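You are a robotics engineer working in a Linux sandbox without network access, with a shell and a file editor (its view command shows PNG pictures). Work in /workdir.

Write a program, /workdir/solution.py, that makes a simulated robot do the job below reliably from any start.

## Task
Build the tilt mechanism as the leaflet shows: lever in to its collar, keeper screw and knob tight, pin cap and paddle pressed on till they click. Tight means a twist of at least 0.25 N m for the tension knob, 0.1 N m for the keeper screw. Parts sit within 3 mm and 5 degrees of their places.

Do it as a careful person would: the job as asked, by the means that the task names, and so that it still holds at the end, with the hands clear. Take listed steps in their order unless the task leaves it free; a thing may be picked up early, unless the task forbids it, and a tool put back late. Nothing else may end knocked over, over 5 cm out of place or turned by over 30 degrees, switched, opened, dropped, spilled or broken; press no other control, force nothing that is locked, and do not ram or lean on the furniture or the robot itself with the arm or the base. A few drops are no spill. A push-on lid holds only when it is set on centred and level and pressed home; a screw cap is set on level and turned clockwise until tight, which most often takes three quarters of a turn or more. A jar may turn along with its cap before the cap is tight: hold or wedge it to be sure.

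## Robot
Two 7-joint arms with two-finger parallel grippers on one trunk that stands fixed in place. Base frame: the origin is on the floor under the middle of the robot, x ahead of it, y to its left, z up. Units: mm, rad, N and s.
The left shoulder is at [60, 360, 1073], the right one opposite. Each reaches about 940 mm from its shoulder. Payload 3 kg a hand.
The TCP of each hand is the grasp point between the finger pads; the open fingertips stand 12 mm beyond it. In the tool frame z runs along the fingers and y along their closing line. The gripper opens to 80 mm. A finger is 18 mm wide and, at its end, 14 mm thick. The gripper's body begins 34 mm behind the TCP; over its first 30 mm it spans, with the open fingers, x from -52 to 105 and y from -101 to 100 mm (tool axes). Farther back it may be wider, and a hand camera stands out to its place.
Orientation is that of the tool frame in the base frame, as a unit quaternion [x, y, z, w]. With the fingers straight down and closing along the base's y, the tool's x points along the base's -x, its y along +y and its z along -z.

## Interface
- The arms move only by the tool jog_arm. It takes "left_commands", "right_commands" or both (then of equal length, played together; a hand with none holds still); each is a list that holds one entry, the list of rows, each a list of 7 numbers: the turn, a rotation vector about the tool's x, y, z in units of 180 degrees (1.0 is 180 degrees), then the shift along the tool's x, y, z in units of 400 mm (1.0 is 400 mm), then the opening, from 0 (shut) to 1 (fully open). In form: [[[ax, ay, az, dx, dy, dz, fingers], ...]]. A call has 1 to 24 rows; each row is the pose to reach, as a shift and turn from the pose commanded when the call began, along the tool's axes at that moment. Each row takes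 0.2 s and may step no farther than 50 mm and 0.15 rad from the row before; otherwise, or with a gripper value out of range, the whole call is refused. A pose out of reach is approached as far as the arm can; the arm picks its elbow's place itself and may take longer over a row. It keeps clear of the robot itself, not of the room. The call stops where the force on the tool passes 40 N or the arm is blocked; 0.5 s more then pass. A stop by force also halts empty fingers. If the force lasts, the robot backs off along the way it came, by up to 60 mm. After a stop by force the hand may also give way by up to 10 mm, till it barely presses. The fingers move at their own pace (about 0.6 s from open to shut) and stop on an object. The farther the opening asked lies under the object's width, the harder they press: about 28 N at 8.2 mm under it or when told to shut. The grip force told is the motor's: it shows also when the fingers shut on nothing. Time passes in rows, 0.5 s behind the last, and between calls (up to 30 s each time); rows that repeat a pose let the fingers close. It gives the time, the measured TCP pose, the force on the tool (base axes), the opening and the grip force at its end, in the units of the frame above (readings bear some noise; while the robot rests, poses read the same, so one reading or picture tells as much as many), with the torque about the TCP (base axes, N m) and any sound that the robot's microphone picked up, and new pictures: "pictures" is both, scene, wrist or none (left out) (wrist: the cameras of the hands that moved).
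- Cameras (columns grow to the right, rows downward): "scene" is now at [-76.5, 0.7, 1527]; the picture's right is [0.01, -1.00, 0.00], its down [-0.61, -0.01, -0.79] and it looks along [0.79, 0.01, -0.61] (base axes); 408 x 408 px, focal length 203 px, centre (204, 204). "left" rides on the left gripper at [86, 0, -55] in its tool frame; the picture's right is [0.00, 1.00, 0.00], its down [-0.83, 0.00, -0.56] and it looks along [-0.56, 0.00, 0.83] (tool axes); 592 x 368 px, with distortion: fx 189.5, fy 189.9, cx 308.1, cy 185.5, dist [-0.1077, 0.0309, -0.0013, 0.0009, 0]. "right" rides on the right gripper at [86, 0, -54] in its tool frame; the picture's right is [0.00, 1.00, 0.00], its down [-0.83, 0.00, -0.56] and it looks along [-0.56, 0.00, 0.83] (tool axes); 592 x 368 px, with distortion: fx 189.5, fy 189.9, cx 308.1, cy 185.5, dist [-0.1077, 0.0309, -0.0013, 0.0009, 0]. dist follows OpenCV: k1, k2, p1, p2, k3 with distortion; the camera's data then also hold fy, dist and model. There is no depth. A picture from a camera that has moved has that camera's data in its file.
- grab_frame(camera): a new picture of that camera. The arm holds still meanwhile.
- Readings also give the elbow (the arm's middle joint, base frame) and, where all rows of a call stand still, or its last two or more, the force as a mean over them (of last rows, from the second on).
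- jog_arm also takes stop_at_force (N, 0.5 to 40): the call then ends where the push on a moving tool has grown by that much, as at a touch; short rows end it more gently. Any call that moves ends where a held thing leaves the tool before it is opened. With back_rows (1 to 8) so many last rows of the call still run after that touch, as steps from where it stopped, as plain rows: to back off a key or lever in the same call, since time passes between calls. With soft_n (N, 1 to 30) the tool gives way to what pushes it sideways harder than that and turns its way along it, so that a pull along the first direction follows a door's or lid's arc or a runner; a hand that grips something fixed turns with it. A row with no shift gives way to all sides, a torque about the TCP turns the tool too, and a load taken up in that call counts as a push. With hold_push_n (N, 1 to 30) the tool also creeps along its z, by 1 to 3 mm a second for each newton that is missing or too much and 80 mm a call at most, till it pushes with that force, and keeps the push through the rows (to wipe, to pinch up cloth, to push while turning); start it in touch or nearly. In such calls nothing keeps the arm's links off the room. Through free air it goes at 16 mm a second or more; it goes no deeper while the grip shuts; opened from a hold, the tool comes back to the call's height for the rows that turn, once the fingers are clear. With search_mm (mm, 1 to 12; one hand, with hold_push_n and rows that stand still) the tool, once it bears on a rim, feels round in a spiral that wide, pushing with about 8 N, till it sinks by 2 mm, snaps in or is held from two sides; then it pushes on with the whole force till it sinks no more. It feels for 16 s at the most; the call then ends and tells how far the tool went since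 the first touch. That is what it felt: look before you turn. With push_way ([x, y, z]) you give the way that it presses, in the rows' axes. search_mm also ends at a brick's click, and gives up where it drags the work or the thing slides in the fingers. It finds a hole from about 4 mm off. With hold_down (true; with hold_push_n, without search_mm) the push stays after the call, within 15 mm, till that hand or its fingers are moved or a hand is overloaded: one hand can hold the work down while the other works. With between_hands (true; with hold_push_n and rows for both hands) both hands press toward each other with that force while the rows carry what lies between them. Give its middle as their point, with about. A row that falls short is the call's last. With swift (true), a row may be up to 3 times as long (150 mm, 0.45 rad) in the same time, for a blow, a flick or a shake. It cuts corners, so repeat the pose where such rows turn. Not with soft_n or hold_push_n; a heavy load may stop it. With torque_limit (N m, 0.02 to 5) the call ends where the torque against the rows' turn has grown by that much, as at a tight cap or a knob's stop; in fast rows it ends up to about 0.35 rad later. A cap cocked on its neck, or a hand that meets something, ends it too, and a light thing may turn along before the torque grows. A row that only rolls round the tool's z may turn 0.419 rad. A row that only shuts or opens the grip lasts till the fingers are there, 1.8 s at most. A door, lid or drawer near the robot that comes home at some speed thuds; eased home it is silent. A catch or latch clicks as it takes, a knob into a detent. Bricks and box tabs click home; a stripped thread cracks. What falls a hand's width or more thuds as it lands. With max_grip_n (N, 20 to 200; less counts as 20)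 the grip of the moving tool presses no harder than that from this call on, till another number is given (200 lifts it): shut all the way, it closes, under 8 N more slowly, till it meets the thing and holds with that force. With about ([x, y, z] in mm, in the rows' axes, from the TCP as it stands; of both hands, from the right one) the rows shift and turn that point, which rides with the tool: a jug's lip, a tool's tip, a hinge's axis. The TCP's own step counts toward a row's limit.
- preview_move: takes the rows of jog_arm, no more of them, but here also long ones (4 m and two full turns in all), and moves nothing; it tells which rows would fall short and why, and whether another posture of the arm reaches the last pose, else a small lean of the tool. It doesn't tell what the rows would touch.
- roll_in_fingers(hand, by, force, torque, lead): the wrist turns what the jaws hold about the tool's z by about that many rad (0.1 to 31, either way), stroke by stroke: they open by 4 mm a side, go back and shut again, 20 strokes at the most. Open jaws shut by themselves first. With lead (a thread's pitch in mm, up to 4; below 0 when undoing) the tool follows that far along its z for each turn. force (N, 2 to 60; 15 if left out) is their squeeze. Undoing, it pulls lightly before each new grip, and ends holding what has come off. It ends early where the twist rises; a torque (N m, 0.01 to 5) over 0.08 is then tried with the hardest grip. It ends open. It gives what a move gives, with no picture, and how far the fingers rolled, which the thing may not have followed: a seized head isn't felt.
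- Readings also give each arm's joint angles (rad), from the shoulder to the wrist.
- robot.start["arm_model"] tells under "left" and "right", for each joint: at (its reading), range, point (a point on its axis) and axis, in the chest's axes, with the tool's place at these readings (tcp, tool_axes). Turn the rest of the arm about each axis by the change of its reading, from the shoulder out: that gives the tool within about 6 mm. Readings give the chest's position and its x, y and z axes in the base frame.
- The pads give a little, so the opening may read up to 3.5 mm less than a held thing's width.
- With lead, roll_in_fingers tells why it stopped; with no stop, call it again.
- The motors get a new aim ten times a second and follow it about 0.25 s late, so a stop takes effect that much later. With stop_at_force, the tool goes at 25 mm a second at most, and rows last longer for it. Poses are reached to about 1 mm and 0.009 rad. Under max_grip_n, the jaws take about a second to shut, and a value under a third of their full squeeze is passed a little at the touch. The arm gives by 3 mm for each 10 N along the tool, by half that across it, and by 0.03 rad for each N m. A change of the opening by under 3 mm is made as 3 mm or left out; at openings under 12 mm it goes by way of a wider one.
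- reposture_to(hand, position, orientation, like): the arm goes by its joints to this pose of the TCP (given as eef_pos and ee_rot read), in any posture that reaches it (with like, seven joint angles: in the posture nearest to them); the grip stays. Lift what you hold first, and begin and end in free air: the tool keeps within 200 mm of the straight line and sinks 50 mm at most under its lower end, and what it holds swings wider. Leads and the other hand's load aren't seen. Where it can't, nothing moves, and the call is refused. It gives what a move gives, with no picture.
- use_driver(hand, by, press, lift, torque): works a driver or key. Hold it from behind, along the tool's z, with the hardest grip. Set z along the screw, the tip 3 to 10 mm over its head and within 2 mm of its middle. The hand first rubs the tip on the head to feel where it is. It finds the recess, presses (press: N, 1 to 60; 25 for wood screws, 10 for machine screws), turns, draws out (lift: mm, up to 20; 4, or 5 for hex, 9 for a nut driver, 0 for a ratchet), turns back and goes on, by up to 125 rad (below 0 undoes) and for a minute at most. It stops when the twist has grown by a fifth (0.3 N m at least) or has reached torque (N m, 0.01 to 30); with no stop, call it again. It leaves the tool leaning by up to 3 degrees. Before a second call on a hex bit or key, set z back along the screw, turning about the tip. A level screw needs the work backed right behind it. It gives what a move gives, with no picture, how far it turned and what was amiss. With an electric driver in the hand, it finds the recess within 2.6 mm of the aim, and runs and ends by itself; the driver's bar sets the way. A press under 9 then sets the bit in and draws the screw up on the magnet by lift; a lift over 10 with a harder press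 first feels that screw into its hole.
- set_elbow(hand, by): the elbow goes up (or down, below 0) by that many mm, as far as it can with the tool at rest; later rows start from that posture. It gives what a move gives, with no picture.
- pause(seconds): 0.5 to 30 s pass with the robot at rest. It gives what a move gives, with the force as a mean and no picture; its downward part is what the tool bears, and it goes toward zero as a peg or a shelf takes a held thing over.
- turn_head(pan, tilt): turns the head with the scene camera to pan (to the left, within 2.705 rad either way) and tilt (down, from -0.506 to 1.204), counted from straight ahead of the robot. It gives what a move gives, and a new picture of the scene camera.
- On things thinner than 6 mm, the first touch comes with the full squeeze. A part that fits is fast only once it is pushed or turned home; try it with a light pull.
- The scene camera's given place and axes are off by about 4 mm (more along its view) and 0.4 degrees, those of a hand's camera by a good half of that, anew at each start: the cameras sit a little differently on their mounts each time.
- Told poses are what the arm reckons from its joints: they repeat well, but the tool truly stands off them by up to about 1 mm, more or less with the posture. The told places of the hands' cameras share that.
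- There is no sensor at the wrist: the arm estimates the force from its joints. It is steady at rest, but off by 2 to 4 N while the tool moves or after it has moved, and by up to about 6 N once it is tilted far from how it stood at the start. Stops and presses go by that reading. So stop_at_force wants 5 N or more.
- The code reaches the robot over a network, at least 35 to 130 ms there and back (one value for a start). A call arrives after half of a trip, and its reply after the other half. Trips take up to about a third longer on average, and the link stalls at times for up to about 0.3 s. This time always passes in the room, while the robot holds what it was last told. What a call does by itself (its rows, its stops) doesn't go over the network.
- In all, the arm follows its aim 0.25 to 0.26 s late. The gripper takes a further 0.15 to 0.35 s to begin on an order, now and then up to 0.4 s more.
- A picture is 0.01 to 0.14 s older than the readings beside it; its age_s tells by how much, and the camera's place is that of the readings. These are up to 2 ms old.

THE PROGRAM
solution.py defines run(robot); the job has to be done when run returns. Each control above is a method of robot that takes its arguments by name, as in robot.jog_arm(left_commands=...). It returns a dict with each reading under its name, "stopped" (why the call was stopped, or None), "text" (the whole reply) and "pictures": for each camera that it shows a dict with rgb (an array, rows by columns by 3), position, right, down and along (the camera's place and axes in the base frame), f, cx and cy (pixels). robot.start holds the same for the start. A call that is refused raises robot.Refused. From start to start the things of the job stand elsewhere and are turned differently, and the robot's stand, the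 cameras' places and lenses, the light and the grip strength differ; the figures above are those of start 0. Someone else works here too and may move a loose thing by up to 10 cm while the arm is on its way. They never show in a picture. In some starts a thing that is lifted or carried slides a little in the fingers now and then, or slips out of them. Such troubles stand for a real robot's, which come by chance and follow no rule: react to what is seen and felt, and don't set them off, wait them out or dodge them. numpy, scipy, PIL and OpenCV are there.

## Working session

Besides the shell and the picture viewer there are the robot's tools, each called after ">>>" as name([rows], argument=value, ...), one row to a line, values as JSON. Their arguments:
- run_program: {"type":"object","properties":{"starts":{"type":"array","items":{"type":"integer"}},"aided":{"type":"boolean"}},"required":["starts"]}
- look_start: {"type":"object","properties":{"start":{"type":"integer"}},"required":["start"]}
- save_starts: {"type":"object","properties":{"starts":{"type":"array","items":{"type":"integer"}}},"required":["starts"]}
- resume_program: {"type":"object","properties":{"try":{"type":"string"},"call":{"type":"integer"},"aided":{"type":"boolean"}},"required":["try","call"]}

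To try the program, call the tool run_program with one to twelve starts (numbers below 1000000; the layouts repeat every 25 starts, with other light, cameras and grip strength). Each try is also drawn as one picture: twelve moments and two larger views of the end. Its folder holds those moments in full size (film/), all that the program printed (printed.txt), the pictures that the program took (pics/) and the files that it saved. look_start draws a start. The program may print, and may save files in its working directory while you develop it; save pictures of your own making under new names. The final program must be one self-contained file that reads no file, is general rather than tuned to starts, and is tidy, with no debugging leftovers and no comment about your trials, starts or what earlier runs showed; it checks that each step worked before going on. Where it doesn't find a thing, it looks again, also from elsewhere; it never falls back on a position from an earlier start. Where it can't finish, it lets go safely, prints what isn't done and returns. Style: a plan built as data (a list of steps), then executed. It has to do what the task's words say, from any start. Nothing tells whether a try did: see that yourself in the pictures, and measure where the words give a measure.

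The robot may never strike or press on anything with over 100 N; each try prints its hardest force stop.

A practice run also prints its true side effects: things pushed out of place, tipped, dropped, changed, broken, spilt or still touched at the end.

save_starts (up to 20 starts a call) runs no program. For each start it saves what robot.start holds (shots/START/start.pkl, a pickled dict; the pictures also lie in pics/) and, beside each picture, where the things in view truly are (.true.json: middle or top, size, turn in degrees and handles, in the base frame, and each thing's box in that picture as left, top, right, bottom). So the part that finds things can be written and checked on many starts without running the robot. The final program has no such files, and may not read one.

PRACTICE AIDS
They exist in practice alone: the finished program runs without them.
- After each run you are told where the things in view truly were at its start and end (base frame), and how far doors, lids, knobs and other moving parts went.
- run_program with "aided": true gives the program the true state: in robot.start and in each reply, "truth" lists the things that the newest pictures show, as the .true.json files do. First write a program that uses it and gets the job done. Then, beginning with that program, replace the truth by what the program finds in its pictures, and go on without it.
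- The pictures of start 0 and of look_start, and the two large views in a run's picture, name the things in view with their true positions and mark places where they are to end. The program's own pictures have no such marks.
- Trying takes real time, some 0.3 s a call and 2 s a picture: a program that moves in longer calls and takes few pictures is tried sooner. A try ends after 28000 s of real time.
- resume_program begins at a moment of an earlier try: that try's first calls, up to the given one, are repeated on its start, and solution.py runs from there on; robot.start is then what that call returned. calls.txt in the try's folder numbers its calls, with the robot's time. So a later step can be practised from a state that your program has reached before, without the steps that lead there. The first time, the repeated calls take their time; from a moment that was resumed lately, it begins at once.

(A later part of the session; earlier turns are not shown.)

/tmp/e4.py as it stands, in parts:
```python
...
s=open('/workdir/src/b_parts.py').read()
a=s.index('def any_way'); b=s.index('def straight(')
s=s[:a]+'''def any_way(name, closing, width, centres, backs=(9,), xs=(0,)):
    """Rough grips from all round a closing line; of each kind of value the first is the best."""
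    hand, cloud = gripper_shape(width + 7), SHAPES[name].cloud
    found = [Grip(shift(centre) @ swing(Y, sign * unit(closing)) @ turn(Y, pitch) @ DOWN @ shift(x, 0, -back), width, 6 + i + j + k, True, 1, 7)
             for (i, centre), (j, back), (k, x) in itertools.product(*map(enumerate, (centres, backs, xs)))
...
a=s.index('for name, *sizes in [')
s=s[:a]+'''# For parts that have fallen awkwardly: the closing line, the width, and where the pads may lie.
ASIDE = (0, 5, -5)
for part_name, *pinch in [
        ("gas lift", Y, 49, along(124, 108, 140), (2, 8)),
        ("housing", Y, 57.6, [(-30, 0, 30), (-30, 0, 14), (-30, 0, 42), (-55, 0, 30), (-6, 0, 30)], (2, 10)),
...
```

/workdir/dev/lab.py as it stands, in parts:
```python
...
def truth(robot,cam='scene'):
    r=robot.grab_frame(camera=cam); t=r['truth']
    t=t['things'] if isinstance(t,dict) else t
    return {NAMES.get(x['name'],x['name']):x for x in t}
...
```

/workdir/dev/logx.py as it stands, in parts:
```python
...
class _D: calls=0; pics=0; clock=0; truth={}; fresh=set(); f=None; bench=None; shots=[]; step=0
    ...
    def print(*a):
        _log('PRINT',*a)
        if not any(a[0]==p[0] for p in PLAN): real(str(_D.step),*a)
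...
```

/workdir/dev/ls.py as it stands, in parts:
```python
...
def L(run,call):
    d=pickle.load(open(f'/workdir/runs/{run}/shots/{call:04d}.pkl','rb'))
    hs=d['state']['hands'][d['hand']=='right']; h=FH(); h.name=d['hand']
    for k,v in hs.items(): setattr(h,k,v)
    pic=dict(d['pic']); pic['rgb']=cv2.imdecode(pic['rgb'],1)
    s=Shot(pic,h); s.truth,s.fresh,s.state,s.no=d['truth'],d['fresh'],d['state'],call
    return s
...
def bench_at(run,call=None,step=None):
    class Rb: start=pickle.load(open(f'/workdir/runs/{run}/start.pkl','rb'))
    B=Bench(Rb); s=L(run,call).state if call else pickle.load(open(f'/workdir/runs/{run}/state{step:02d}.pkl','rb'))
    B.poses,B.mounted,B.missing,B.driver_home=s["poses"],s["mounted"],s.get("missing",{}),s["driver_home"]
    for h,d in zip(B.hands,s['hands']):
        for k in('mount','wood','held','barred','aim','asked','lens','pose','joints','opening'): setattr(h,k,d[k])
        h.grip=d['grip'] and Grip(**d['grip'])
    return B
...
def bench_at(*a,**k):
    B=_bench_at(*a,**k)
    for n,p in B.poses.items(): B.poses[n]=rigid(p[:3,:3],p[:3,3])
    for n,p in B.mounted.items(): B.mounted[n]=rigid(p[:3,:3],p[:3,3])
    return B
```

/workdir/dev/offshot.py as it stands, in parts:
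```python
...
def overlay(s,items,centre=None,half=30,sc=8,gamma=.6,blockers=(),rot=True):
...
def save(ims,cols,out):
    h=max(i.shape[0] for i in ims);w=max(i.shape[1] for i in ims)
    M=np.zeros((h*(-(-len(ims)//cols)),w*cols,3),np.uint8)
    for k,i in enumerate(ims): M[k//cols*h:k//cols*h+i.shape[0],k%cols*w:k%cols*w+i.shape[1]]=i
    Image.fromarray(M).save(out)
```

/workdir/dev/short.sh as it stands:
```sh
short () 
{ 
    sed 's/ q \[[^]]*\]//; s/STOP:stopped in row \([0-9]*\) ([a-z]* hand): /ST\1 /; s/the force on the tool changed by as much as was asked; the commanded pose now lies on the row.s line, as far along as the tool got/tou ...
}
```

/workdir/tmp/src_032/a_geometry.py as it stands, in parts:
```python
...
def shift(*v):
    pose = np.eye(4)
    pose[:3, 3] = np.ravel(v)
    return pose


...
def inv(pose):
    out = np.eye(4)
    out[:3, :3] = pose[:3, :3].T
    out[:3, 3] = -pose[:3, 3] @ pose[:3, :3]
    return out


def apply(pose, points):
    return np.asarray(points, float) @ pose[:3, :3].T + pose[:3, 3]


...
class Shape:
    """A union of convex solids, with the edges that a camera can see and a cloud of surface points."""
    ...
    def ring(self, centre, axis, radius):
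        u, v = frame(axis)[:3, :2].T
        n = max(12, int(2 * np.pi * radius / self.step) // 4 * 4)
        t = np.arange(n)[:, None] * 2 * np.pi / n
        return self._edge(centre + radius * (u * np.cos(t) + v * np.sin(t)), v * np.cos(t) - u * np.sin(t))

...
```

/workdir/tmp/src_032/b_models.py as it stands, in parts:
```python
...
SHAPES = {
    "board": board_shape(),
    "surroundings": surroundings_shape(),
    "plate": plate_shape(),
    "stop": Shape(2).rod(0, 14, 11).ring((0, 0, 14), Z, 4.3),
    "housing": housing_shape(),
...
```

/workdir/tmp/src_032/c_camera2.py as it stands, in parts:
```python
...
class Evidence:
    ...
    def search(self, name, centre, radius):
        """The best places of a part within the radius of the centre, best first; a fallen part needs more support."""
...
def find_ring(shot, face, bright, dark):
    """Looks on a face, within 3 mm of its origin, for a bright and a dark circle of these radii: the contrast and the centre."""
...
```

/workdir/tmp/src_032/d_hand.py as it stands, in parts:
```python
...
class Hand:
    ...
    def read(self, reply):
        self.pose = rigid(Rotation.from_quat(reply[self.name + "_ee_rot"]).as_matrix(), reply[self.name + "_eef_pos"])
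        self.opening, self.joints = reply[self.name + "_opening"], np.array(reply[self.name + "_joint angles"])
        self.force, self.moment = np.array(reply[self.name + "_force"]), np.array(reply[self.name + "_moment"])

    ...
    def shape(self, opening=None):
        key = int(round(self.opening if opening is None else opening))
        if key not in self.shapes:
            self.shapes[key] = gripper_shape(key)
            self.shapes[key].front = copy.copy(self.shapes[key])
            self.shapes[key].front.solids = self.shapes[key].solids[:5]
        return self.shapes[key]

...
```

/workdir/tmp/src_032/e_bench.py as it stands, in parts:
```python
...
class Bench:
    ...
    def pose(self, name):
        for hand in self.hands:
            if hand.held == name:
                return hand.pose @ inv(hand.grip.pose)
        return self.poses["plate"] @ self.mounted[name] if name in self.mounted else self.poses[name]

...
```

View /workdir/tmp/a.png

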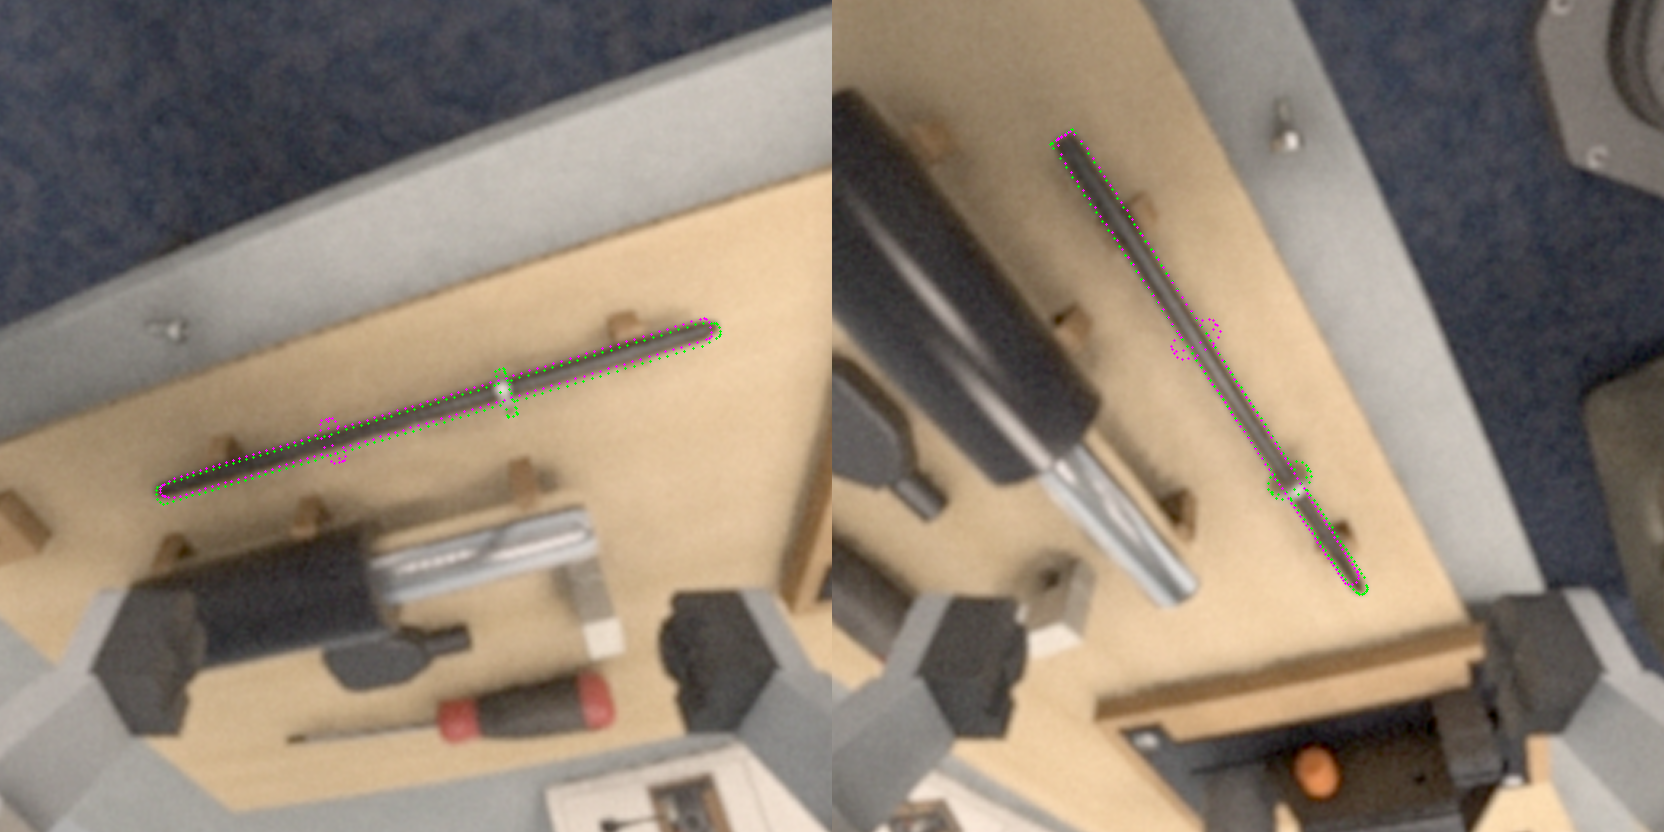

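```bash
cd /workdir; . dev/short.sh; for r in runs/032_start*; do echo "== $r"; grep "use_ \|TIP\|TROUBLE.*driver\|TROUBLE.*screw\|SEAT screw" $r/log.txt | sed 's/{hand.*torque: 0.3}//; s/ q \[[^]]*\]//' | cut -c1-260 | head -14; done
```

```text
== runs/032_start12
== runs/032_start13
 435 1023.2   SEAT screw True true-in-plate [-74.8, -45.3, 61.0] want [-75.3, -45.5, 54.3]
 453 1053.2 TROUBLE the screwdriver did not stay in the right hand drive_screw>take_driver>pick_driver>pick>pick
 459 1061.5   SEAT screw True true-in-plate [-74.8, -45.3, 61.0] want [-75.3, -45.5, 54.3]
 487 1116.5   TIP [-4.0, 2.0, 183.3] op 28.8
 494 1187.2 l use_  p [597.6, 24.9, 1004.8] z [0.01, -0.02, -1.0] F [-0.7, -0.2, 1.6] op 19.6 STOP:the bit has found no recess ['turned: 0.0', 'stopped: the bit has found no recess'] drive_screw>work
 496 1191.4 TROUBLE the keeper screw is not down and tight (the bit has found no recess) drive_screw
 500 1201.1   SEAT screw True true-in-plate [-74.8, -45.3, 61.0] want [-75.3, -45.5, 54.3]
 502 1203.5   SEAT screw True true-in-plate [-74.8, -45.3, 61.0] want [-75.3, -45.5, 54.3]
 504 1205.2   SEAT screw True true-in-plate [-74.8, -45.3, 61.0] want [-75.3, -45.5, 54.3]
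 530 1270.1 TROUBLE the left hand did not get through: stopped in row 8 (left hand): the force on the tool passed its limit at 46 N (the readings are from after the stop); the commanded pose is now the measured one give_up>return_driver>pick_driver>locate>view
 610 1444.2 TROUBLE the screwdriver is not to be found give_up>return_driver>pick_driver>locate
== runs/032_start14
== runs/032_start15
== runs/032_start16
 401  972.6   SEAT screw True true-in-plate [-75.8, -45.3, 61.0] want [-75.3, -45.5, 54.3]
 431 1031.5   TIP [1.8, 0.5, 181.1] op 28.7
 438 1097.4 l use_  p [608.6, 36.4, 997.6] z [-0.02, 0.01, -1.0] F [0.7, -0.3, 0.0] op 28.7  ['turned: 13.579'] drive_screw>work
 439 1146.6 l use_  p [607.4, 34.2, 997.3] z [-0.01, 0.03, -1.0] F [0.9, -1.6, 0.8] op 28.7  ['turned: 8.762'] drive_screw>work
 440 1193.4 l use_  p [609.3, 36.2, 994.1] z [-0.04, 0.02, -1.0] F [-0.2, 1.1, -0.5] op 28.7  ['turned: 11.659'] drive_screw>work
 441 1213.1 l use_  p [608.0, 33.0, 988.3] z [-0.02, -0.04, -1.0] F [1.8, 0.2, 4.6] op 28.7 STOP:the twist has grown ['turned: 4.52', 'stopped: the twist has grown'] drive_screw>work
== runs/032_start17
 415  957.0   SEAT screw True true-in-plate [-74.8, -45.1, 61.0] want [-75.3, -45.5, 54.3]
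 444 1009.0   TIP [1.0, 2.2, 181.0] op 29.0
 451 1080.7 l use_  p [610.0, 15.0, 997.4] z [-0.0, 0.02, -1.0] F [1.5, 1.0, -3.4] op 29.0  ['turned: 16.738'] drive_screw>work
 452 1129.3 l use_  p [608.4, 14.5, 994.2] z [-0.03, 0.03, -1.0] F [0.0, 0.2, -1.8] op 29.0  ['turned: 15.9'] drive_screw>work
 453 1151.3 l use_  p [609.4, 12.8, 988.2] z [-0.05, 0.02, -1.0] F [0.4, 1.5, 0.9] op 29.0 STOP:the twist has grown ['turned: 6.109', 'stopped: the twist has grown'] drive_screw>work
== runs/032_start18
 499 1128.1 TROUBLE the right hand did not get through: out of reach set_screw>mount>bring>approach>travel>follow
 535 1207.0   SEAT screw True true-in-plate [-74.8, -45.3, 61.0] want [-75.3, -45.5, 54.3]
 564 1263.0   TIP [-0.2, 6.0, 180.6] op 29.0
 571 1338.8 l use_  p [600.5, 15.9, 992.2] z [0.01, 0.02, -1.0] F [0.3, -1.3, -0.8] op 28.8 STOP:the bit has found no recess ['turned: 2.094', 'stopped: the bit has found no recess'] drive_screw>work
 573 1343.8 TROUBLE the keeper screw is not down and tight (the bit has found no recess) drive_screw
 583 1363.0   SEAT screw True true-in-plate [-74.8, -45.3, 61.0] want [-75.3, -45.5, 54.3]
 587 1371.2   TIP [-5.0, -0.2, 180.0] op 28.8
 587 1371.2 TROUBLE there is no room to place the screwdriver drive_screw>approach
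 593 1377.8   SEAT screw True true-in-plate [-74.8, -45.3, 61.0] want [-75.3, -45.5, 54.3]
 666 1524.7 TROUBLE the screwdriver is not to be found drive_screw>take_driver>pick_driver>locate
 670 1531.4   SEAT screw True true-in-plate [-74.8, -45.3, 61.0] want [-75.3, -45.5, 54.3]
 741 1672.7 TROUBLE the screwdriver is not to be found drive_screw>take_driver>pick_driver>locate
 813 1818.8 TROUBLE the screwdriver is not to be found give_up>return_driver>pick_driver>locate
 885 1962.4 TROUBLE the screwdriver is not to be found give_up>return_driver>pick_driver>locate
== runs/032_start19
 406  949.4 TROUBLE the screw does not go in set_screw>mount>insert>insert
 464 1074.2 TROUBLE the screw does not go in set_screw>mount>insert>insert
 506 1175.7   SEAT screw True true-in-plate [-74.4, -44.6, 61.0] want [-75.3, -45.5, 54.3]
 536 1232.7   TIP [2.8, 0.5, 181.3] op 28.9
 543 1299.0 l use_  p [606.0, 122.7, 997.8] z [-0.02, 0.01, -1.0] F [0.3, 0.9, -0.4] op 28.9  ['turned: 6.336'] drive_screw>work
 544 1351.9 l use_  p [606.8, 122.5, 996.6] z [-0.02, 0.04, -1.0] F [0.6, -0.6, -1.2] op 28.9  ['turned: 13.212'] drive_screw>work
 545 1406.9 l use_  p [605.4, 123.0, 993.9] z [-0.04, 0.03, -1.0] F [0.4, -0.2, -0.8] op 28.9  ['turned: 15.935'] drive_screw>work
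 546 1415.5 l use_  p [606.5, 122.3, 988.6] z [-0.02, -0.05, -1.0] F [-0.7, -1.0, -0.9] op 28.9 STOP:the twist has grown ['turned: 1.326', 'stopped: the twist has grown'] drive_screw>work
== runs/032_start2
 371  904.9   SEAT screw True true-in-plate [-74.8, -45.3, 61.0] want [-75.3, -45.5, 54.3]
 401  964.4   TIP [1.0, -0.8, 179.3] op 29.0
 408 1028.4 l use_  p [615.3, 119.8, 996.9] z [-0.02, 0.01, -1.0] F [0.6, 1.5, -2.9] op 29.0  ['turned: 9.46'] drive_screw>work
 409 1073.9 l use_  p [615.0, 120.9, 994.9] z [-0.03, 0.02, -1.0] F [-0.3, 0.2, -3.1] op 29.0  ['turned: 7.575'] drive_screw>work
 410 1126.4 l use_  p [615.3, 121.6, 993.8] z [-0.05, 0.01, -1.0] F [-0.7, 0.2, -3.5] op 29.0  ['turned: 15.935'] drive_screw>work
 411 1151.6 l use_  p [613.7, 120.7, 987.0] z [-0.05, -0.01, -1.0] F [-0.9, -0.1, 0.1] op 29.0 STOP:the twist has grown ['turned: 5.044', 'stopped: the twist has grown'] drive_screw>work
== runs/032_start4
 473 1138.5   SEAT screw True true-in-plate [-74.8, -45.3, 61.0] want [-75.3, -45.5, 54.3]
 503 1197.2   TIP [0.8, -0.2, 179.6] op 29.1
 510 1262.6 l use_  p [613.6, 122.1, 995.4] z [0.01, 0.01, -1.0] F [-0.6, -0.2, 7.1] op 29.1 STOP:the bit has found no recess ['turned: 0.0', 'stopped: the bit has found no recess'] drive_screw>work
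 512 1266.7 TROUBLE the keeper screw is not down and tight (the bit has found no recess) drive_screw
 518 1277.6   SEAT screw True true-in-plate [-74.8, -45.3, 61.0] want [-75.3, -45.5, 54.3]
 522 1285.7   TIP [5.2, -0.5, 179.7] op 29.1
 522 1285.7 TROUBLE there is no room to place the screwdriver drive_screw>approach
 527 1291.6   SEAT screw True true-in-plate [-74.8, -45.3, 61.0] want [-75.3, -45.5, 54.3]
 531 1299.8   TIP [5.5, -0.2, 179.6] op 29.1
 531 1299.8 TROUBLE there is no room to place the screwdriver drive_screw>approach
 536 1305.7   SEAT screw True true-in-plate [-74.8, -45.3, 61.0] want [-75.3, -45.5, 54.3]
 540 1313.8   TIP [5.5, -0.5, 179.6] op 29.1
 540 1313.8 TROUBLE there is no room to place the screwdriver drive_screw>approach
 545 1319.0   SEAT screw True true-in-plate [-74.8, -45.3, 61.0] want [-75.3, -45.5, 54.3]
== runs/032_start5
 427  992.9   SEAT screw True true-in-plate [-74.4, -44.6, 61.0] want [-75.3, -45.5, 54.3]
 457 1050.4   TIP [-2.2, 2.0, 180.7] op 28.8
 464 1116.4 l use_  p [613.7, 15.0, 997.5] z [0.01, 0.01, -1.0] F [-1.4, -1.7, -0.3] op 28.8  ['turned: 11.205'] drive_screw>work
 465 1164.6 l use_  p [612.2, 16.8, 995.1] z [-0.01, 0.0, -1.0] F [0.7, -0.5, 0.8] op 28.8  ['turned: 11.676'] drive_screw>work
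 466 1211.0 l use_  p [614.2, 15.3, 994.2] z [-0.03, 0.02, -1.0] F [-0.3, -1.2, -1.0] op 28.8  ['turned: 12.025'] drive_screw>work
 467 1228.7 l use_  p [615.1, 14.3, 987.9] z [0.0, -0.04, -1.0] F [-2.6, -0.4, 0.9] op 28.8 STOP:the twist has grown ['turned: 4.119', 'stopped: the twist has grown'] drive_screw>work
== runs/032_start8
```

```bash
cd /workdir && cat > dev/slips.py <<'E'
import glob,re,sys
for r in sorted(sum((glob.glob(f'/workdir/runs/{k}_start*') for k in sys.argv[1:]),[])):
    try: L=open(r+'/log.txt').read().splitlines()
    except: continue
    name=None
    for i,l in enumerate(L):
        if 'PICK' in l: name=l.split('PICK')[1].split()[0]; p0=None
        if name and p0 is None and re.search(r'pick>fingers$',l): p0=re.search(r'p (\[.*?\])',l)[1]; t0=float(l.split()[1])
        if 'left the tool' in l and 'TROUBLE' not in l and 'PRINT' not in l and ' p [' in l:
            nxt=next((m.split('CONFIRM')[1][:70] for m in L[i:] if 'CONFIRM '+name in m and 'True' in m),'-')
            print(r.split('/')[-1],name,p0,'->',re.search(r'p (\[.*?\])',l)[1],'dt %.0f'%(float(l.split()[1])-t0),l.split()[-1][-26:],'|',nxt)
E
python3 dev/slips.py 028 030 031 032
```

```text
028_start3 spring [824.6, 272.3, 784.7] -> [791.4, 156.4, 864.2] dt 4 ing>approach>travel>follow |  spring True err[0.0, -1.1, -0.4] tilt 0 z [0.0, 0.0, 1.0]
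030_start1 knob [626.5, 658.4, 771.9] -> [704.2, 353.0, 884.8] dt 6 ing>approach>travel>follow |  knob True err[-0.2, 0.2, 0.0] tilt 0 z [-0.0, 0.0, 1.0]
030_start1 screwdriver [826.9, -92.1, 770.4] -> [719.5, 347.7, 935.3] dt 231 take_driver>sight_tip>feel |  screwdriver True err[-1.3, 1.2, -1.0] tilt 22 z [-1.0, 0.02, 0.04]
030_start10 stop [609.5, 531.1, 754.4] -> [609.8, 530.9, 819.5] dt 3 ing>approach>travel>follow |  stop True err[0.9, -0.7, 0.0] tilt 0 z [-0.0, -0.0, 1.0]
030_start10 stop [611.0, 530.4, 755.7] -> [611.0, 530.4, 755.7] dt 0 ng>fetch>pick>pick>fingers |  stop True err[0.9, -0.5, 0.0] tilt 0 z [-0.0, -0.0, 1.0]
030_start10 sleeve [670.4, 444.2, 785.2] -> [670.6, 444.3, 810.0] dt 2 ount>bring>fetch>pick>pick |  sleeve True err[0.1, -0.6, 0.5] tilt 0 z [0.0, 0.0, 1.0]
030_start10 sleeve [671.3, 443.6, 785.4] -> [671.7, 437.8, 875.9] dt 4 ing>approach>travel>follow |  sleeve True err[0.8, -0.8, 0.5] tilt 0 z [-0.0, -0.0, 1.0]
030_start10 screw [569.2, -258.2, 754.3] -> [592.7, -407.5, 839.9] dt 5 own>approach>travel>follow |  screw True err[-1.5, 1.1, 0.2] tilt 73 z [0.69, -0.69, 0.24]
030_start10 screw [586.0, -375.0, 763.6] -> [599.5, -451.1, 818.6] dt 8 own>approach>travel>follow |  screw True err[-1.4, -0.7, -0.2] tilt 180 z [0.0, 0.0, -1.0]
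030_start4 cap [815.6, -295.5, 766.2] -> [811.5, -282.6, 901.4] dt 4 ing>approach>travel>follow |  cap True err[0.5, -0.2, 0.4] tilt 180 z [-0.0, 0.0, 1.0]
030_start7 stop [873.5, 160.9, 765.5] -> [822.9, 286.0, 842.5] dt 4 own>approach>travel>follow |  stop True err[-0.3, 0.5, 0.0] tilt 0 z [-0.0, 0.0, 1.0]
031_start10 keeper [772.6, -397.7, 786.5] -> [750.4, -332.3, 878.6] dt 4 ing>approach>travel>follow |  keeper True err[4.2, 5.9, 0.2] dyaw 0.4 tilt 0 z [-0.0, 0.0, 1.0]
031_start10 screw [608.6, -501.6, 753.9] -> [604.2, -239.2, 953.2] dt 10 ing>approach>travel>follow |  screw True err[-1.1, 1.2, 0.2] tilt 76 z [-0.84, -0.49, 0.24]
031_start3 housing [665.6, 204.1, 814.8] -> [671.3, 118.8, 905.8] dt 5 ing>approach>travel>follow | -
031_start4 stop [677.0, 259.9, 765.7] -> [682.3, 591.8, 865.1] dt 8 own>approach>travel>follow |  stop True err[-0.5, 0.2, 0.0] tilt 0 z [0.0, -0.0, 1.0]
031_start4 stop [681.8, 547.4, 763.6] -> [681.8, 547.4, 763.6] dt 0 ng>fetch>pick>pick>fingers |  stop True err[-0.5, 0.1, 0.0] tilt 0 z [-0.0, 0.0, 1.0]
031_start4 knob [600.3, 508.2, 781.3] -> [616.9, 638.9, 814.4] dt 4 own>approach>travel>follow |  knob True err[-1.3, 0.9, 0.0] tilt 0 z [0.0, 0.0, 1.0]
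031_start7 lever [617.0, -197.1, 768.7] -> [617.3, -197.4, 793.3] dt 2 ount>bring>fetch>pick>pick |  lever True err[-1.2, 0.1, -0.3] tilt 90 z [0.0, -1.0, 0.0]
031_start7 paddle [762.6, -220.4, 765.3] -> [762.3, -220.5, 870.6] dt 3 ing>approach>travel>follow |  paddle True err[-1.4, 1.6, -0.3] tilt 90 z [-0.18, -0.98, -0.0]
031_start9 sleeve [648.9, 579.4, 775.8] -> [725.6, 223.5, 888.6] dt 8 ing>approach>travel>follow |  sleeve True err[-0.3, -0.0, 0.5] tilt 0 z [-0.0, -0.0, 1.0]
031_start9 washer [756.3, 375.5, 767.1] -> [755.2, 342.1, 858.2] dt 4 ing>approach>travel>follow |  washer True err[-0.7, 0.4, 0.7] tilt 0 z [-0.0, 0.0, 1.0]
032_start12 stop [820.3, 437.8, 764.3] -> [820.3, 437.8, 764.3] dt 0 ng>fetch>pick>pick>fingers |  stop True err[0.2, -0.6, 0.0] tilt 0 z [0.0, -0.0, 1.0]
032_start12 stop [820.9, 438.1, 763.7] -> [820.9, 438.1, 763.7] dt 0 ng>fetch>pick>pick>fingers |  stop True err[0.0, -0.8, 0.0] tilt 0 z [-0.0, 0.0, 1.0]
032_start13 screwdriver [836.0, -205.2, 769.6] -> [836.2, -204.9, 794.8] dt 2 iver>pick_driver>pick>pick |  screwdriver True err[-1.1, 0.5, -5.2] tilt 0 z [0.01, 1.0, 0.07]
032_start18 keeper [800.3, -408.5, 786.7] -> [800.0, -409.0, 815.7] dt 3 ing>approach>travel>follow |  keeper True err[-1.1, 0.8, 0.2] dyaw 0.3 tilt 0 z [-0.0, -0.0, 1.0]
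032_start18 screwdriver [834.3, -205.9, 769.2] -> [535.1, 370.6, 1022.7] dt 146 eat>views>view>park>follow | -
```

```bash
cd /workdir && . dev/short.sh; awk '$1>=372 && $1<=408' runs/032_start19/log.txt | grep -v "PRINT\|===\|fingers$" | grep -v "{right: 1} " | short 150 | head -40; grep "LOAD screw\|INSERTED screw\|CONFIRM screw" runs/032_start19/log.txt | short; grep -h "INSERTED screw" runs/03[12]*/log.txt | cut -c14-
```

```text
 372  878.5 r LOOK set_screw>fetch>pick>pick
 373  881.2 r {right: 10, saf: 6} p [790.0, -346.3, 770.6] z [0.0, -0.0, -1.0] F [-0.2, 0.8, -1.2] op 21.8   set_screw>fetch>pick>pick>feel
 374  882.6 r {right: 4, saf: 6} p [790.1, -346.4, 762.9] z [0.0, -0.0, -1.0] F [0.1, -0.3, 0.5] op 21.8   set_screw>fetch>pick>pick>feel
 376  885.7 r {right: 5} p [789.7, -346.8, 787.7] z [0.0, -0.0, -1.0] F [0.2, -1.1, -0.9] op 9.4   set_screw>fetch>pick>pick
 377  891.8 r {right: 24} p [663.5, -27.6, 877.0] z [0.78, 0.08, -0.62] F [1.0, 1.6, 0.5] op 9.4   set_screw>approach>travel>follow
 378  894.1 r {right: 9} p [602.3, 122.8, 874.5] z [0.97, 0.09, -0.24] F [0.5, 2.2, -0.7] op 9.4   set_screw>approach>travel>follow
 379  896.4 r {right: 3, saf: np.float64(12.65354165354248)} p [602.0, 122.8, 832.9] z [0.97, 0.09, -0.24] F [0.6, 2.7, 1.6] op 9.4   set_screw>approa
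 380  896.4 r LOOK set_screw>mount>insert>insert>take_aim
 380  896.4   LOAD screw moved [3.0, 0.3, 0.0] err[3.1, 0.6, -1.1] tilt 9
 380  896.4   FIT fit_plate plate shots [380] sup 0.53 n 346 moved [-0.7, -0.3, -0.7] turned [-0.0, -0.0, -0.2] err[0.4, 0.8, -0.6] dyaw 0.1 tilt 0
 381  897.4 r {right: 2, saf: 6} p [598.3, 122.2, 833.1] z [0.97, 0.09, -0.24] F [1.1, 2.1, 0.1] op 9.4   set_screw>mount>insert>insert>feel
 382  900.5 r {right: 18, saf: 6} p [598.5, 122.6, 827.6] z [0.97, 0.09, -0.24] F [1.2, 1.8, 2.1] op 9.4 ST13 touch  set_screw>mount>insert>insert>fee
 384  904.2 r {right: 17, saf: 6} p [599.0, 123.1, 827.7] z [0.97, 0.09, -0.24] F [0.2, 2.2, 1.3] op 9.4 ST12 touch  set_screw>mount>insert>insert>fee
 386  908.1 r {right: 17, saf: 6} p [598.8, 124.0, 827.9] z [0.97, 0.09, -0.24] F [1.3, 1.8, 2.6] op 9.4 ST13 touch  set_screw>mount>insert>insert>fee
 388  912.0 r {right: 19, saf: 6} p [598.6, 121.6, 827.9] z [0.97, 0.09, -0.24] F [1.6, 3.0, 0.9] op 9.4 ST13 touch  set_screw>mount>insert>insert>fee
 390  916.2 r {right: 18, saf: 6} p [599.5, 122.8, 827.8] z [0.97, 0.09, -0.24] F [0.5, 2.9, 3.2] op 9.4 ST14 touch  set_screw>mount>insert>insert>fee
 392  920.6 r {right: 19, saf: 6} p [598.2, 122.6, 827.8] z [0.97, 0.09, -0.24] F [1.4, 2.2, 1.8] op 9.4 ST15 touch  set_screw>mount>insert>insert>fee
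 394  925.0 r {right: 20, saf: 6} p [600.6, 124.0, 827.6] z [0.97, 0.09, -0.24] F [2.4, 2.0, 0.8] op 9.4 ST16 touch  set_screw>mount>insert>insert>fee
 396  929.9 r {right: 21, saf: 6} p [597.8, 121.6, 827.6] z [0.97, 0.09, -0.24] F [1.4, 2.1, 1.2] op 9.4 ST18 touch  set_screw>mount>insert>insert>fee
 398  933.9 r {right: 19, saf: 6} p [597.7, 124.6, 827.6] z [0.97, 0.09, -0.24] F [1.2, 2.0, 2.7] op 9.4 ST14 touch  set_screw>mount>insert>insert>fee
 400  938.4 r {right: 21, saf: 6} p [600.5, 121.5, 827.4] z [0.97, 0.09, -0.24] F [0.9, 2.1, 3.9] op 9.4 ST16 touch  set_screw>mount>insert>insert>fee
 402  942.3 r {right: 21, saf: 6} p [596.8, 123.5, 829.1] z [0.97, 0.09, -0.24] F [1.4, 2.7, 2.7] op 9.4 ST13 touch  set_screw>mount>insert>insert>fee
 404  947.9 r {right: 24, saf: 6} p [600.9, 122.6, 827.9] z [0.97, 0.08, -0.24] F [0.8, 2.3, 1.7] op 9.4 ST21 touch  set_screw>mount>insert>insert>fee
 406  949.4 r {right: 1, saf: 20} p [601.0, 122.5, 831.7] z [0.97, 0.08, -0.24] F [0.4, 2.4, 1.3] op 9.4   set_screw>mount>insert>insert>feel
 406  949.4 TROUBLE the screw does not go in set_screw>mount>insert>insert
 406  949.4   INSERTED screw False in seat frame [2.5, -0.1, 15.5]
 407  952.2 r {right: 3, saf: np.float64(12.931035991378721)} p [600.9, 122.3, 879.8] z [0.97, 0.08, -0.25] F [1.2, 1.7, -0.1] op 9.4   resume>recover
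 408  957.5 r {right: 24} p [755.9, -262.6, 896.5] z [0.23, 0.02, -0.97] F [0.4, 1.4, 0.7] op 9.4   resume>recover>set_down>approach>travel>follow
 368  867.4   CONFIRM screw True err[-0.2, -0.0, 0.2] tilt 76 z [-0.69, -0.69, 0.24]
 380  896.4   LOAD screw moved [3.0, 0.3, 0.0] err[3.1, 0.6, -1.1] tilt 9
 406  949.4   INSERTED screw False in seat frame [2.5, -0.1, 15.5]
 411  963.0   LOAD screw moved [-0.3, -0.7, -2.9] err[-0.1, -0.2, -5.4] tilt 75
 426  994.0   CONFIRM screw True err[-0.5, 0.6, 0.2] tilt 76 z [-0.69, -0.69, 0.24]
 438 1021.8   LOAD screw moved [3.0, 0.3, 0.0] err[2.9, 0.2, -0.8] tilt 8
 464 1074.2   INSERTED screw False in seat frame [2.5, -0.3, 15.7]
 469 1087.2   LOAD screw moved [-0.3, -0.7, -2.9] err[-0.2, 0.1, -5.6] tilt 75
 484 1119.9   CONFIRM screw True err[0.6, -0.3, 0.2] tilt 76 z [-0.84, -0.49, 0.24]
 496 1147.5   LOAD screw moved [-0.3, 0.2, -0.0] err[-0.5, 2.1, -0.4] tilt 8
 498 1152.4   INSERTED screw True in seat frame [0.0, -0.3, 7.0]
 512 1183.3   CONFIRM screwdriver True err[1.5, 0.7, -5.2] tilt 0 z [-0.0, 1.0, 0.07]
 522 1199.0   LOAD screwdriver moved [0.4, -1.0, 1.1] err[0.7, 5.1, -1.7] tilt 34
 551 1425.6   LOAD screwdriver moved [-0.3, -1.6, 0.6] err[3.0, 1.7, -5.1] tilt 33
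 562 1450.3   LOAD screwdriver moved [0.1, -0.2, 0.3] err[3.2, -0.3, -2.9] tilt 2
 570 1465.0   CONFIRM screwdriver True err[2.1, 0.8, -5.2] tilt 0 z [0.03, 1.0, 0.07]
 INSERTED screw True in seat frame [0.5, -0.1, 7.5]
 INSERTED screw True in seat frame [-0.1, -0.4, 8.7]
 INSERTED screw True in seat frame [-0.1, 0.0, 6.2]
 INSERTED screw True in seat frame [0.2, 1.1, 7.1]
 INSERTED screw True in seat frame [0.1, -0.0, 8.8]
 INSERTED screw True in seat frame [0.8, 0.1, 9.4]
 INSERTED screw True in seat frame [-0.0, -0.1, 8.0]
 INSERTED screw True in seat frame [0.5, -0.2, 9.2]
 INSERTED screw True in seat frame [-0.9, 0.4, 7.3]
 INSERTED screw True in seat frame [0.2, -0.3, 6.2]
 INSERTED screw True in seat frame [-0.0, 0.4, 9.1]
 INSERTED screw True in seat frame [0.7, 0.1, 7.1]
 INSERTED screw False in seat frame [2.5, -0.1, 15.5]
 INSERTED screw False in seat frame [2.5, -0.3, 15.7]
 INSERTED screw True in seat frame [0.0, -0.3, 7.0]
 INSERTED screw True in seat frame [-0.1, -0.3, 6.4]
 INSERTED screw True in seat frame [-0.1, 0.0, 8.6]
 INSERTED screw True in seat frame [-0.6, -0.0, 6.8]
```

```bash
cd /workdir && export OMP_NUM_THREADS=1 && cat > /tmp/a1.py <<'E'
exec(open('dev/ls.py').read())
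ims=[]
for r in sorted(glob.glob('runs/03[012]_start*')):
    r=r[5:]
    for l in open(f'runs/{r}/log.txt'):
        if 'LOAD screw ' in l:
            c=int(l.split()[0]); s=L(r,c); B=bench_at(r,c)
            if B.right.held!='screw': continue
            p=B.pose('screw')
            if p[2,2]<.9: continue
            con,cen=find_ring(s,p@shift(0,0,14.6),3.6,5.2)
            t=s.truth.get('screw'); te=np.round(inv(p)[:3,:3]@(np.array(t['centre'])-apply(p,SHAPES['screw'].middle)),1) if t else None
            print(r,c,'%.2f'%con,cen[:2],'true',te,t and t['tilt'])
            if r=='032_start19' or len(ims)<5:
                s.blockers=[(s.hand.shape(),shift(0,0,5000))]
                ims.append(overlay(s,[(Shape(1).ring((0,0,14.6),Z,4.8),p)],centre=apply(p,(0,0,14.6)),half=20,sc=8,rot=False))
save(ims,4,'tmp/a.png')
E
python3 /tmp/a1.py
```

```text
031_start0 389 0.15 [1. 0.] true [ 0.6 -0.1 -0.5] 3
031_start1 434 0.15 [1.8 0. ] true [ 0.3 -0.5 -1.6] 1
031_start2 357 0.26 [-0.5 -0.2] true [-0.5  0.8  0.4] 6
031_start5 433 0.20 [0.8 0. ] true [-0.6 -0.3  0.2] 1
031_start6 414 0.14 [1.2 0. ] true [ 0.9  1.2 -1. ] 1
031_start7 442 0.21 [0.8 0. ] true [-1.6 -0.8 -0.2] 3
031_start8 415 0.37 [ 1.5 -0.2] true [-0.1  0.9 -1.2] 5
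031_start9 431 0.08 [1.2 0. ] true [ 0.3 -2.  -0.8] 4
032_start13 427 0.10 [0.5 0. ] true [-0.6 -1.5 -0.4] 3
032_start16 393 0.22 [ 0.  -0.2] true [0.  1.9 1.2] 2
032_start17 407 0.11 [1.8 0. ] true [-0.5  0.5 -1.2] 5
032_start18 527 0.08 [0. 0.] true [-1.1 -1.   0.4] 1
032_start19 380 0.10 [-3.  0.] true [0.1 0.3 1.1] 9
032_start19 438 0.01 [-3.  0.] true [-0.1 -0.1  0.8] 8
032_start19 496 0.16 [ 0.2 -0.2] true [-0.1  1.9  0.4] 8
032_start2 361 0.24 [ 0.  -0.2] true [ 0.5  1.3 -0.7] 7
032_start4 461 0.20 [1.5 0. ] true [ 1.2  0.8 -2. ] 1
032_start5 419 0.19 [1. 0.] true [-0.4 -1.3 -0.2] 3
```

View /workdir/tmp/a.png

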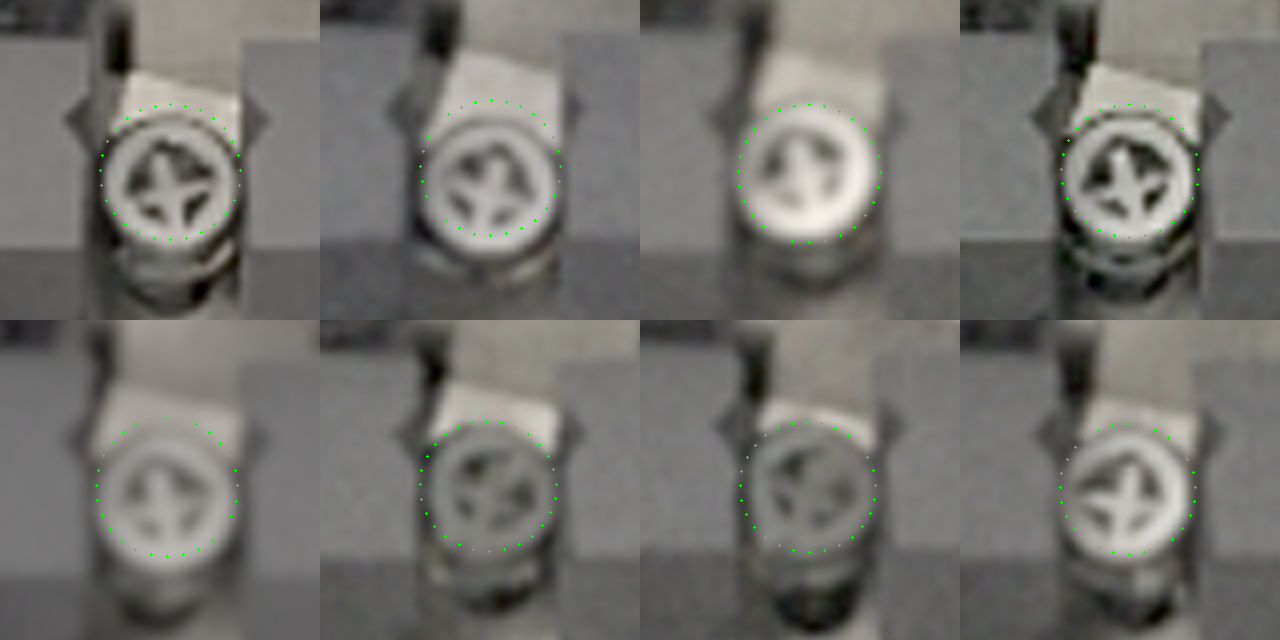

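```bash
cd /workdir && . dev/short.sh; grep -B4 "TROUBLE" runs/032_start18/log.txt | head -32 | grep -v "PRINT\|===\|FIT" | sed 's/STOP:stopped in row \([0-9]*\) ([a-z]* hand): /ST\1 /; s/the force on the tool changed.*tool got/touch/; s/np.float64(\([0-9]*\)[^)]*)/\1/' | cut -c1-230; sed -n '/ 487 1116/,/ 531 /p' runs/032_start13/log.txt | grep -v "PRINT\|===\|FIT\|SEAT" | short 170 | head -30
```

```text
  29   56.8 l jog_ {left: 5, saf: 6} p [784.9, 40.7, 804.0] z [0.0, 0.0, -1.0] F [-0.9, 0.1, 0.0] op 80.0 q [0.4, 1.2, 0.1, 0.8, -0.1, 1.1, 0.5]   bring_plate>fetch>pick>pick>feel
  30   58.9 l jog_ {left: 3} p [784.8, 40.4, 803.9] z [0.0, 0.0, -1.0] F [-1.7, 0.5, -0.3] op 65.9 q [0.4, 1.2, 0.1, 0.8, -0.1, 1.1, 0.5]   bring_plate>fetch>pick>pick>fingers
  31   61.3 l jog_ {left: 5} p [785.5, 40.5, 828.7] z [-0.01, 0.0, -1.0] F [-0.2, 1.6, -19.9] op 65.9 q [0.4, 1.2, 0.1, 0.8, -0.1, 1.1, 0.5]   bring_plate>fetch>pick>pick
  32   64.3 l jog_ {left: 4, saf: 24} p [735.2, 48.8, 826.1] z [-0.01, -0.0, -1.0] F [-0.6, -0.2, -19.7] op 65.9 q [0.3, 0.9, 0.2, 1.3, -0.2, 0.9, 0.4] ST3 touch  bring_plate>set_down>approach>travel>follow
  32   64.3 TROUBLE the left hand did not get through: stopped in row 3 (left hand): touch bring_plate>set_down>approach>travel>follow
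--
  64  128.8 l jog_ {left: 3} p [802.7, 338.1, 813.0] z [0.0, 0.0, -1.0] F [-1.3, 0.0, -0.4] op 33.8 q [-0.1, 0.9, 0.2, 1.3, -0.2, 0.9, -0.9]   mount>bring>fetch>pick>pick>travel>fingers
  65  131.4 l jog_ {left: 10} p [798.0, 345.9, 813.8] z [0.0, -0.0, -1.0] F [-0.1, -0.7, 0.3] op 33.8 q [0.0, 0.9, -0.0, 1.3, 0.0, 0.9, 0.3]   mount>bring>fetch>pick>pick>travel>follow
  66  131.4 l LOOK mount>bring>fetch>pick>pick
  66  131.4 TROUBLE the stop is no longer where it was mount>bring>fetch>pick>pick
--
 399  929.8 r jog_ {right: 5, saf: 6} p [800.3, -408.5, 786.5] z [0.12, -0.12, -0.99] F [0.8, 0.0, 0.7] op 37.6 q [0.1, 0.9, -0.2, 1.4, 0.1, 0.6, 0.7]   mount>bring>fetch>pick>pick>feel
 400  931.5 r jog_ {right: 3} p [800.3, -408.5, 786.7] z [0.12, -0.12, -0.99] F [0.8, -0.1, 0.9] op 25.4 q [0.1, 0.9, -0.2, 1.4, 0.1, 0.6, 0.7]   mount>bring>fetch>pick>pick>fingers
 401  933.1 r jog_ {right: 5} p [799.7, -408.8, 812.0] z [0.12, -0.12, -0.99] F [0.5, 0.7, -1.6] op 25.4 q [0.1, 0.9, -0.2, 1.5, 0.1, 0.7, 0.7]   mount>bring>fetch>pick>pick
 402  934.1 r jog_ {right: 17} p [800.0, -409.0, 815.7] z [0.12, -0.12, -0.99] F [1.2, 0.3, -0.9] op 0.0 q [0.1, 0.9, -0.2, 1.5, 0.1, 0.7, 0.7] ST1 the held thing left the tool; the commanded pose is now the measured one  mount>br
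 402  934.1 TROUBLE the right hand did not get through: stopped in row 1 (right hand): the held thing left the tool; the commanded pose is now the measured one mount>bring>approach>travel>follow
--
 444 1015.2 r jog_ {right: 1} p [637.7, 18.4, 836.2] z [0.06, 0.34, -0.94] F [-0.8, -2.3, -2.8] op 25.2 q [0.1, 0.8, 0.5, 1.8, -0.1, 0.4, -0.9]   mount>insert>insert
 445 1018.5 r jog_ {right: 18, saf: 9} p [635.6, 18.2, 833.7] z [0.06, 0.34, -0.94] F [1.5, -0.7, 0.4] op 25.2 q [0.1, 0.8, 0.5, 1.8, -0.2, 0.4, -0.9] ST13 touch  mount>insert>insert>feel
 446 1019.2 r jog_ {right: 1} p [635.5, 18.7, 836.5] z [0.06, 0.33, -0.94] F [2.4, -2.8, -1.9] op 25.2 q [0.1, 0.7, 0.5, 1.8, -0.2, 0.4, -0.9]   mount>insert>insert
 447 1020.6 r jog_ {right: 4, saf: 20} p [635.0, 19.6, 850.7] z [0.06, 0.34, -0.94] F [1.9, 0.5, -1.8] op 25.2 q [0.0, 0.7, 0.5, 1.8, -0.1, 0.5, -0.9]   mount>insert>insert>feel
 447 1020.6 TROUBLE the keeper does not go in mount>insert>insert
--
 496 1119.6 r jog_ {right: 3} p [675.2, -428.6, 762.9] z [-0.0, -0.0, -1.0] F [-0.5, 1.6, -0.6] op 9.7 q [-0.4, 0.7, 0.2, 1.9, -0.3, 0.6, -1.2]   set_screw>mount>bring>fetch>pick>pick>fingers
 497 1121.2 r jog_ {right: 5} p [675.5, -428.6, 788.1] z [-0.0, -0.0, -1.0] F [0.6, 0.9, -1.1] op 9.7 q [-0.4, 0.7, 0.3, 1.9, -0.3, 0.6, -1.2]   set_screw>mount>bring>fetch>pick>pick
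 498 1127.3 r jog_ {right: 24} p [619.7, -90.2, 899.7] z [0.83, 0.08, -0.55] F [1.5, -2.2, -2.5] op 9.7 q [1.5, 0.9, -1.1, 2.4, -0.1, -0.6, -1.7]   set_screw>mount>bring>approach>travel>follow
 499 1128.1 r jog_ {right: 7} p [619.8, -90.7, 899.3] z [0.83, 0.08, -0.55] F [1.2, -2.1, -2.2] op 9.7 q [1.5, 0.9, -1.1, 2.4, -0.1, -0.6, -1.7]   set_screw>mount>bring>approach>travel>follow
 499 1128.1 TROUBLE the right hand did not get through: out of reach set_screw>mount>bring>approach>travel>follow
--
 570 1270.7 l jog_ {left: 2, saf: 6} p [605.6, 18.0, 1003.3] z [-0.0, 0.0, -1.0] F [-0.3, 0.2, -0.3] op 29.0 q [0.7, 0.4, -0.2, 1.8, 0.1, 1.0, -0.0]   drive_screw>feel
 571 1338.8 l use_ {hand: left, by: 60, press: 10, lift: 4, torque: 0.3} p [600.5, 15.9, 992.2] z [0.01, 0.02, -1.0] F [0.3, -1.3, -0.8] op 28.8 q [0.1, 0.4, 0.6, 1.8, -0.3, 1.0, -3.3] STOP:the bit has found no recess ['turned: 2.
 487 1116.5 l LOOK drive_screw>take_driver>true_up>sight_tip
 487 1116.5   TIP [-4.0, 2.0, 183.3] op 28.8
 488 1120.5 l {left: 15} p [606.4, 23.3, 1027.3] z [-0.03, 0.0, -1.0] F [-2.2, 1.4, 0.8] op 19.6   drive_screw>approach>travel>follow
 489 1121.2 l {left: 1} p [602.0, 23.2, 1027.9] z [0.0, 0.0, -1.0] F [-0.6, 0.2, -0.6] op 19.6   drive_screw
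 490 1121.2 l LOOK drive_screw>take_aim
 491 1123.2 l {left: 6, saf: 6} p [601.9, 23.7, 1012.4] z [-0.0, 0.0, -1.0] F [-1.1, -1.0, 2.3] op 19.6   drive_screw>feel
 492 1123.2 l LOOK drive_screw>take_aim
 493 1124.6 l {left: 3, saf: 6} p [603.0, 22.6, 1006.0] z [-0.0, -0.0, -1.0] F [-1.9, 1.2, 2.4] op 19.6   drive_screw>feel
 494 1187.2 l use_ {hand: left, by: 60, press: 10, lift: 4, torque: 0.3} p [597.6, 24.9, 1004.8] z [0.01, -0.02, -1.0] F [-0.7, -0.2, 1.6] op 19.6 STOP:the bit has found 
 495 1188.8 l {left: 10, saf: 5} p [597.3, 25.1, 1003.5] z [0.01, -0.02, -1.0] F [-1.0, 1.1, 2.4] op 19.6 ST5 touch  drive_screw>feel
 496 1191.4 l {left: 10} p [597.4, 25.5, 1033.6] z [0.01, -0.02, -1.0] F [0.3, 0.3, 0.4] op 19.6   drive_screw
 496 1191.4 TROUBLE the keeper screw is not down and tight (the bit has found no recess) drive_screw
 497 1194.9 l {left: 14} p [469.8, 419.7, 1039.4] z [-0.0, 0.0, -1.0] F [-0.7, -1.7, -0.5] op 19.6   resume>check_seat>check_seat>views>view>park>follow
 498 1199.4 r {right: 18} p [655.8, -37.6, 901.3] z [-0.18, 0.32, -0.93] F [0.2, -2.9, 1.9] op 46.2   resume>check_seat>check_seat>views>view>travel>follow
 499 1201.1 r {right: 3} p [655.7, -37.8, 900.9] z [-0.18, 0.33, -0.93] F [0.8, -2.1, 1.3] op 80.0   resume>check_seat>check_seat>views>view>travel>fingers
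 500 1201.1 r LOOK resume>check_seat>check_seat>views>view
 500 1201.1 TROUBLE the right hand has no place to look from resume>check_seat>check_seat>views>view
 501 1203.5 r {right: 4} p [633.0, -46.9, 900.9] z [-0.06, 0.37, -0.93] F [1.1, -0.7, 1.6] op 80.0   resume>check_seat>check_seat>views>view>travel>follow
 502 1203.5 r LOOK resume>check_seat>check_seat>views>view
 502 1203.5 TROUBLE the right hand has no place to look from resume>check_seat>check_seat>views>view
 503 1205.2 r {right: 1} p [633.0, -46.9, 900.8] z [-0.06, 0.37, -0.93] F [1.1, -0.7, 1.5] op 80.0   resume>check_seat>check_seat>views>view>travel>follow
 504 1205.2 r LOOK resume>check_seat>check_seat>views>view
 504 1205.2 TROUBLE the right hand has no place to look from resume>check_seat>check_seat>views>view
 505 1208.7 r {right: 10} p [579.2, -5.8, 976.6] z [0.0, 0.0, -1.0] F [1.4, 0.5, -0.4] op 80.0   urn_driver>pick_driver>locate>confirm>confirm>views>view>travel>follow
 506 1208.7 r LOOK give_up>return_driver>pick_driver>locate>confirm>confirm>views>view
 507 1211.6 r {right: 10} p [563.6, 39.4, 976.4] z [0.0, -0.0, -1.0] F [1.1, 0.4, 2.2] op 80.0   urn_driver>pick_driver>locate>confirm>confirm>views>view>travel>follow
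 508 1211.6 r LOOK give_up>return_driver>pick_driver>locate>confirm>confirm>views>view
 508 1211.6   EXAM screwdriver sup 0.02 n 220 err[128.7, -394.6, -94.0] tilt 86
 508 1211.6   SEARCH screwdriver 0.02 err[102.9, -448.7, -195.2] tilt 86 | 0.02 err[95.0, -520.6, -195.3] tilt 86 | 0.01 err[170.6, -465.4, -186.2] tilt 86 cpu 0.3
 508 1211.6   CONFIRM screwdriver False  z 
```

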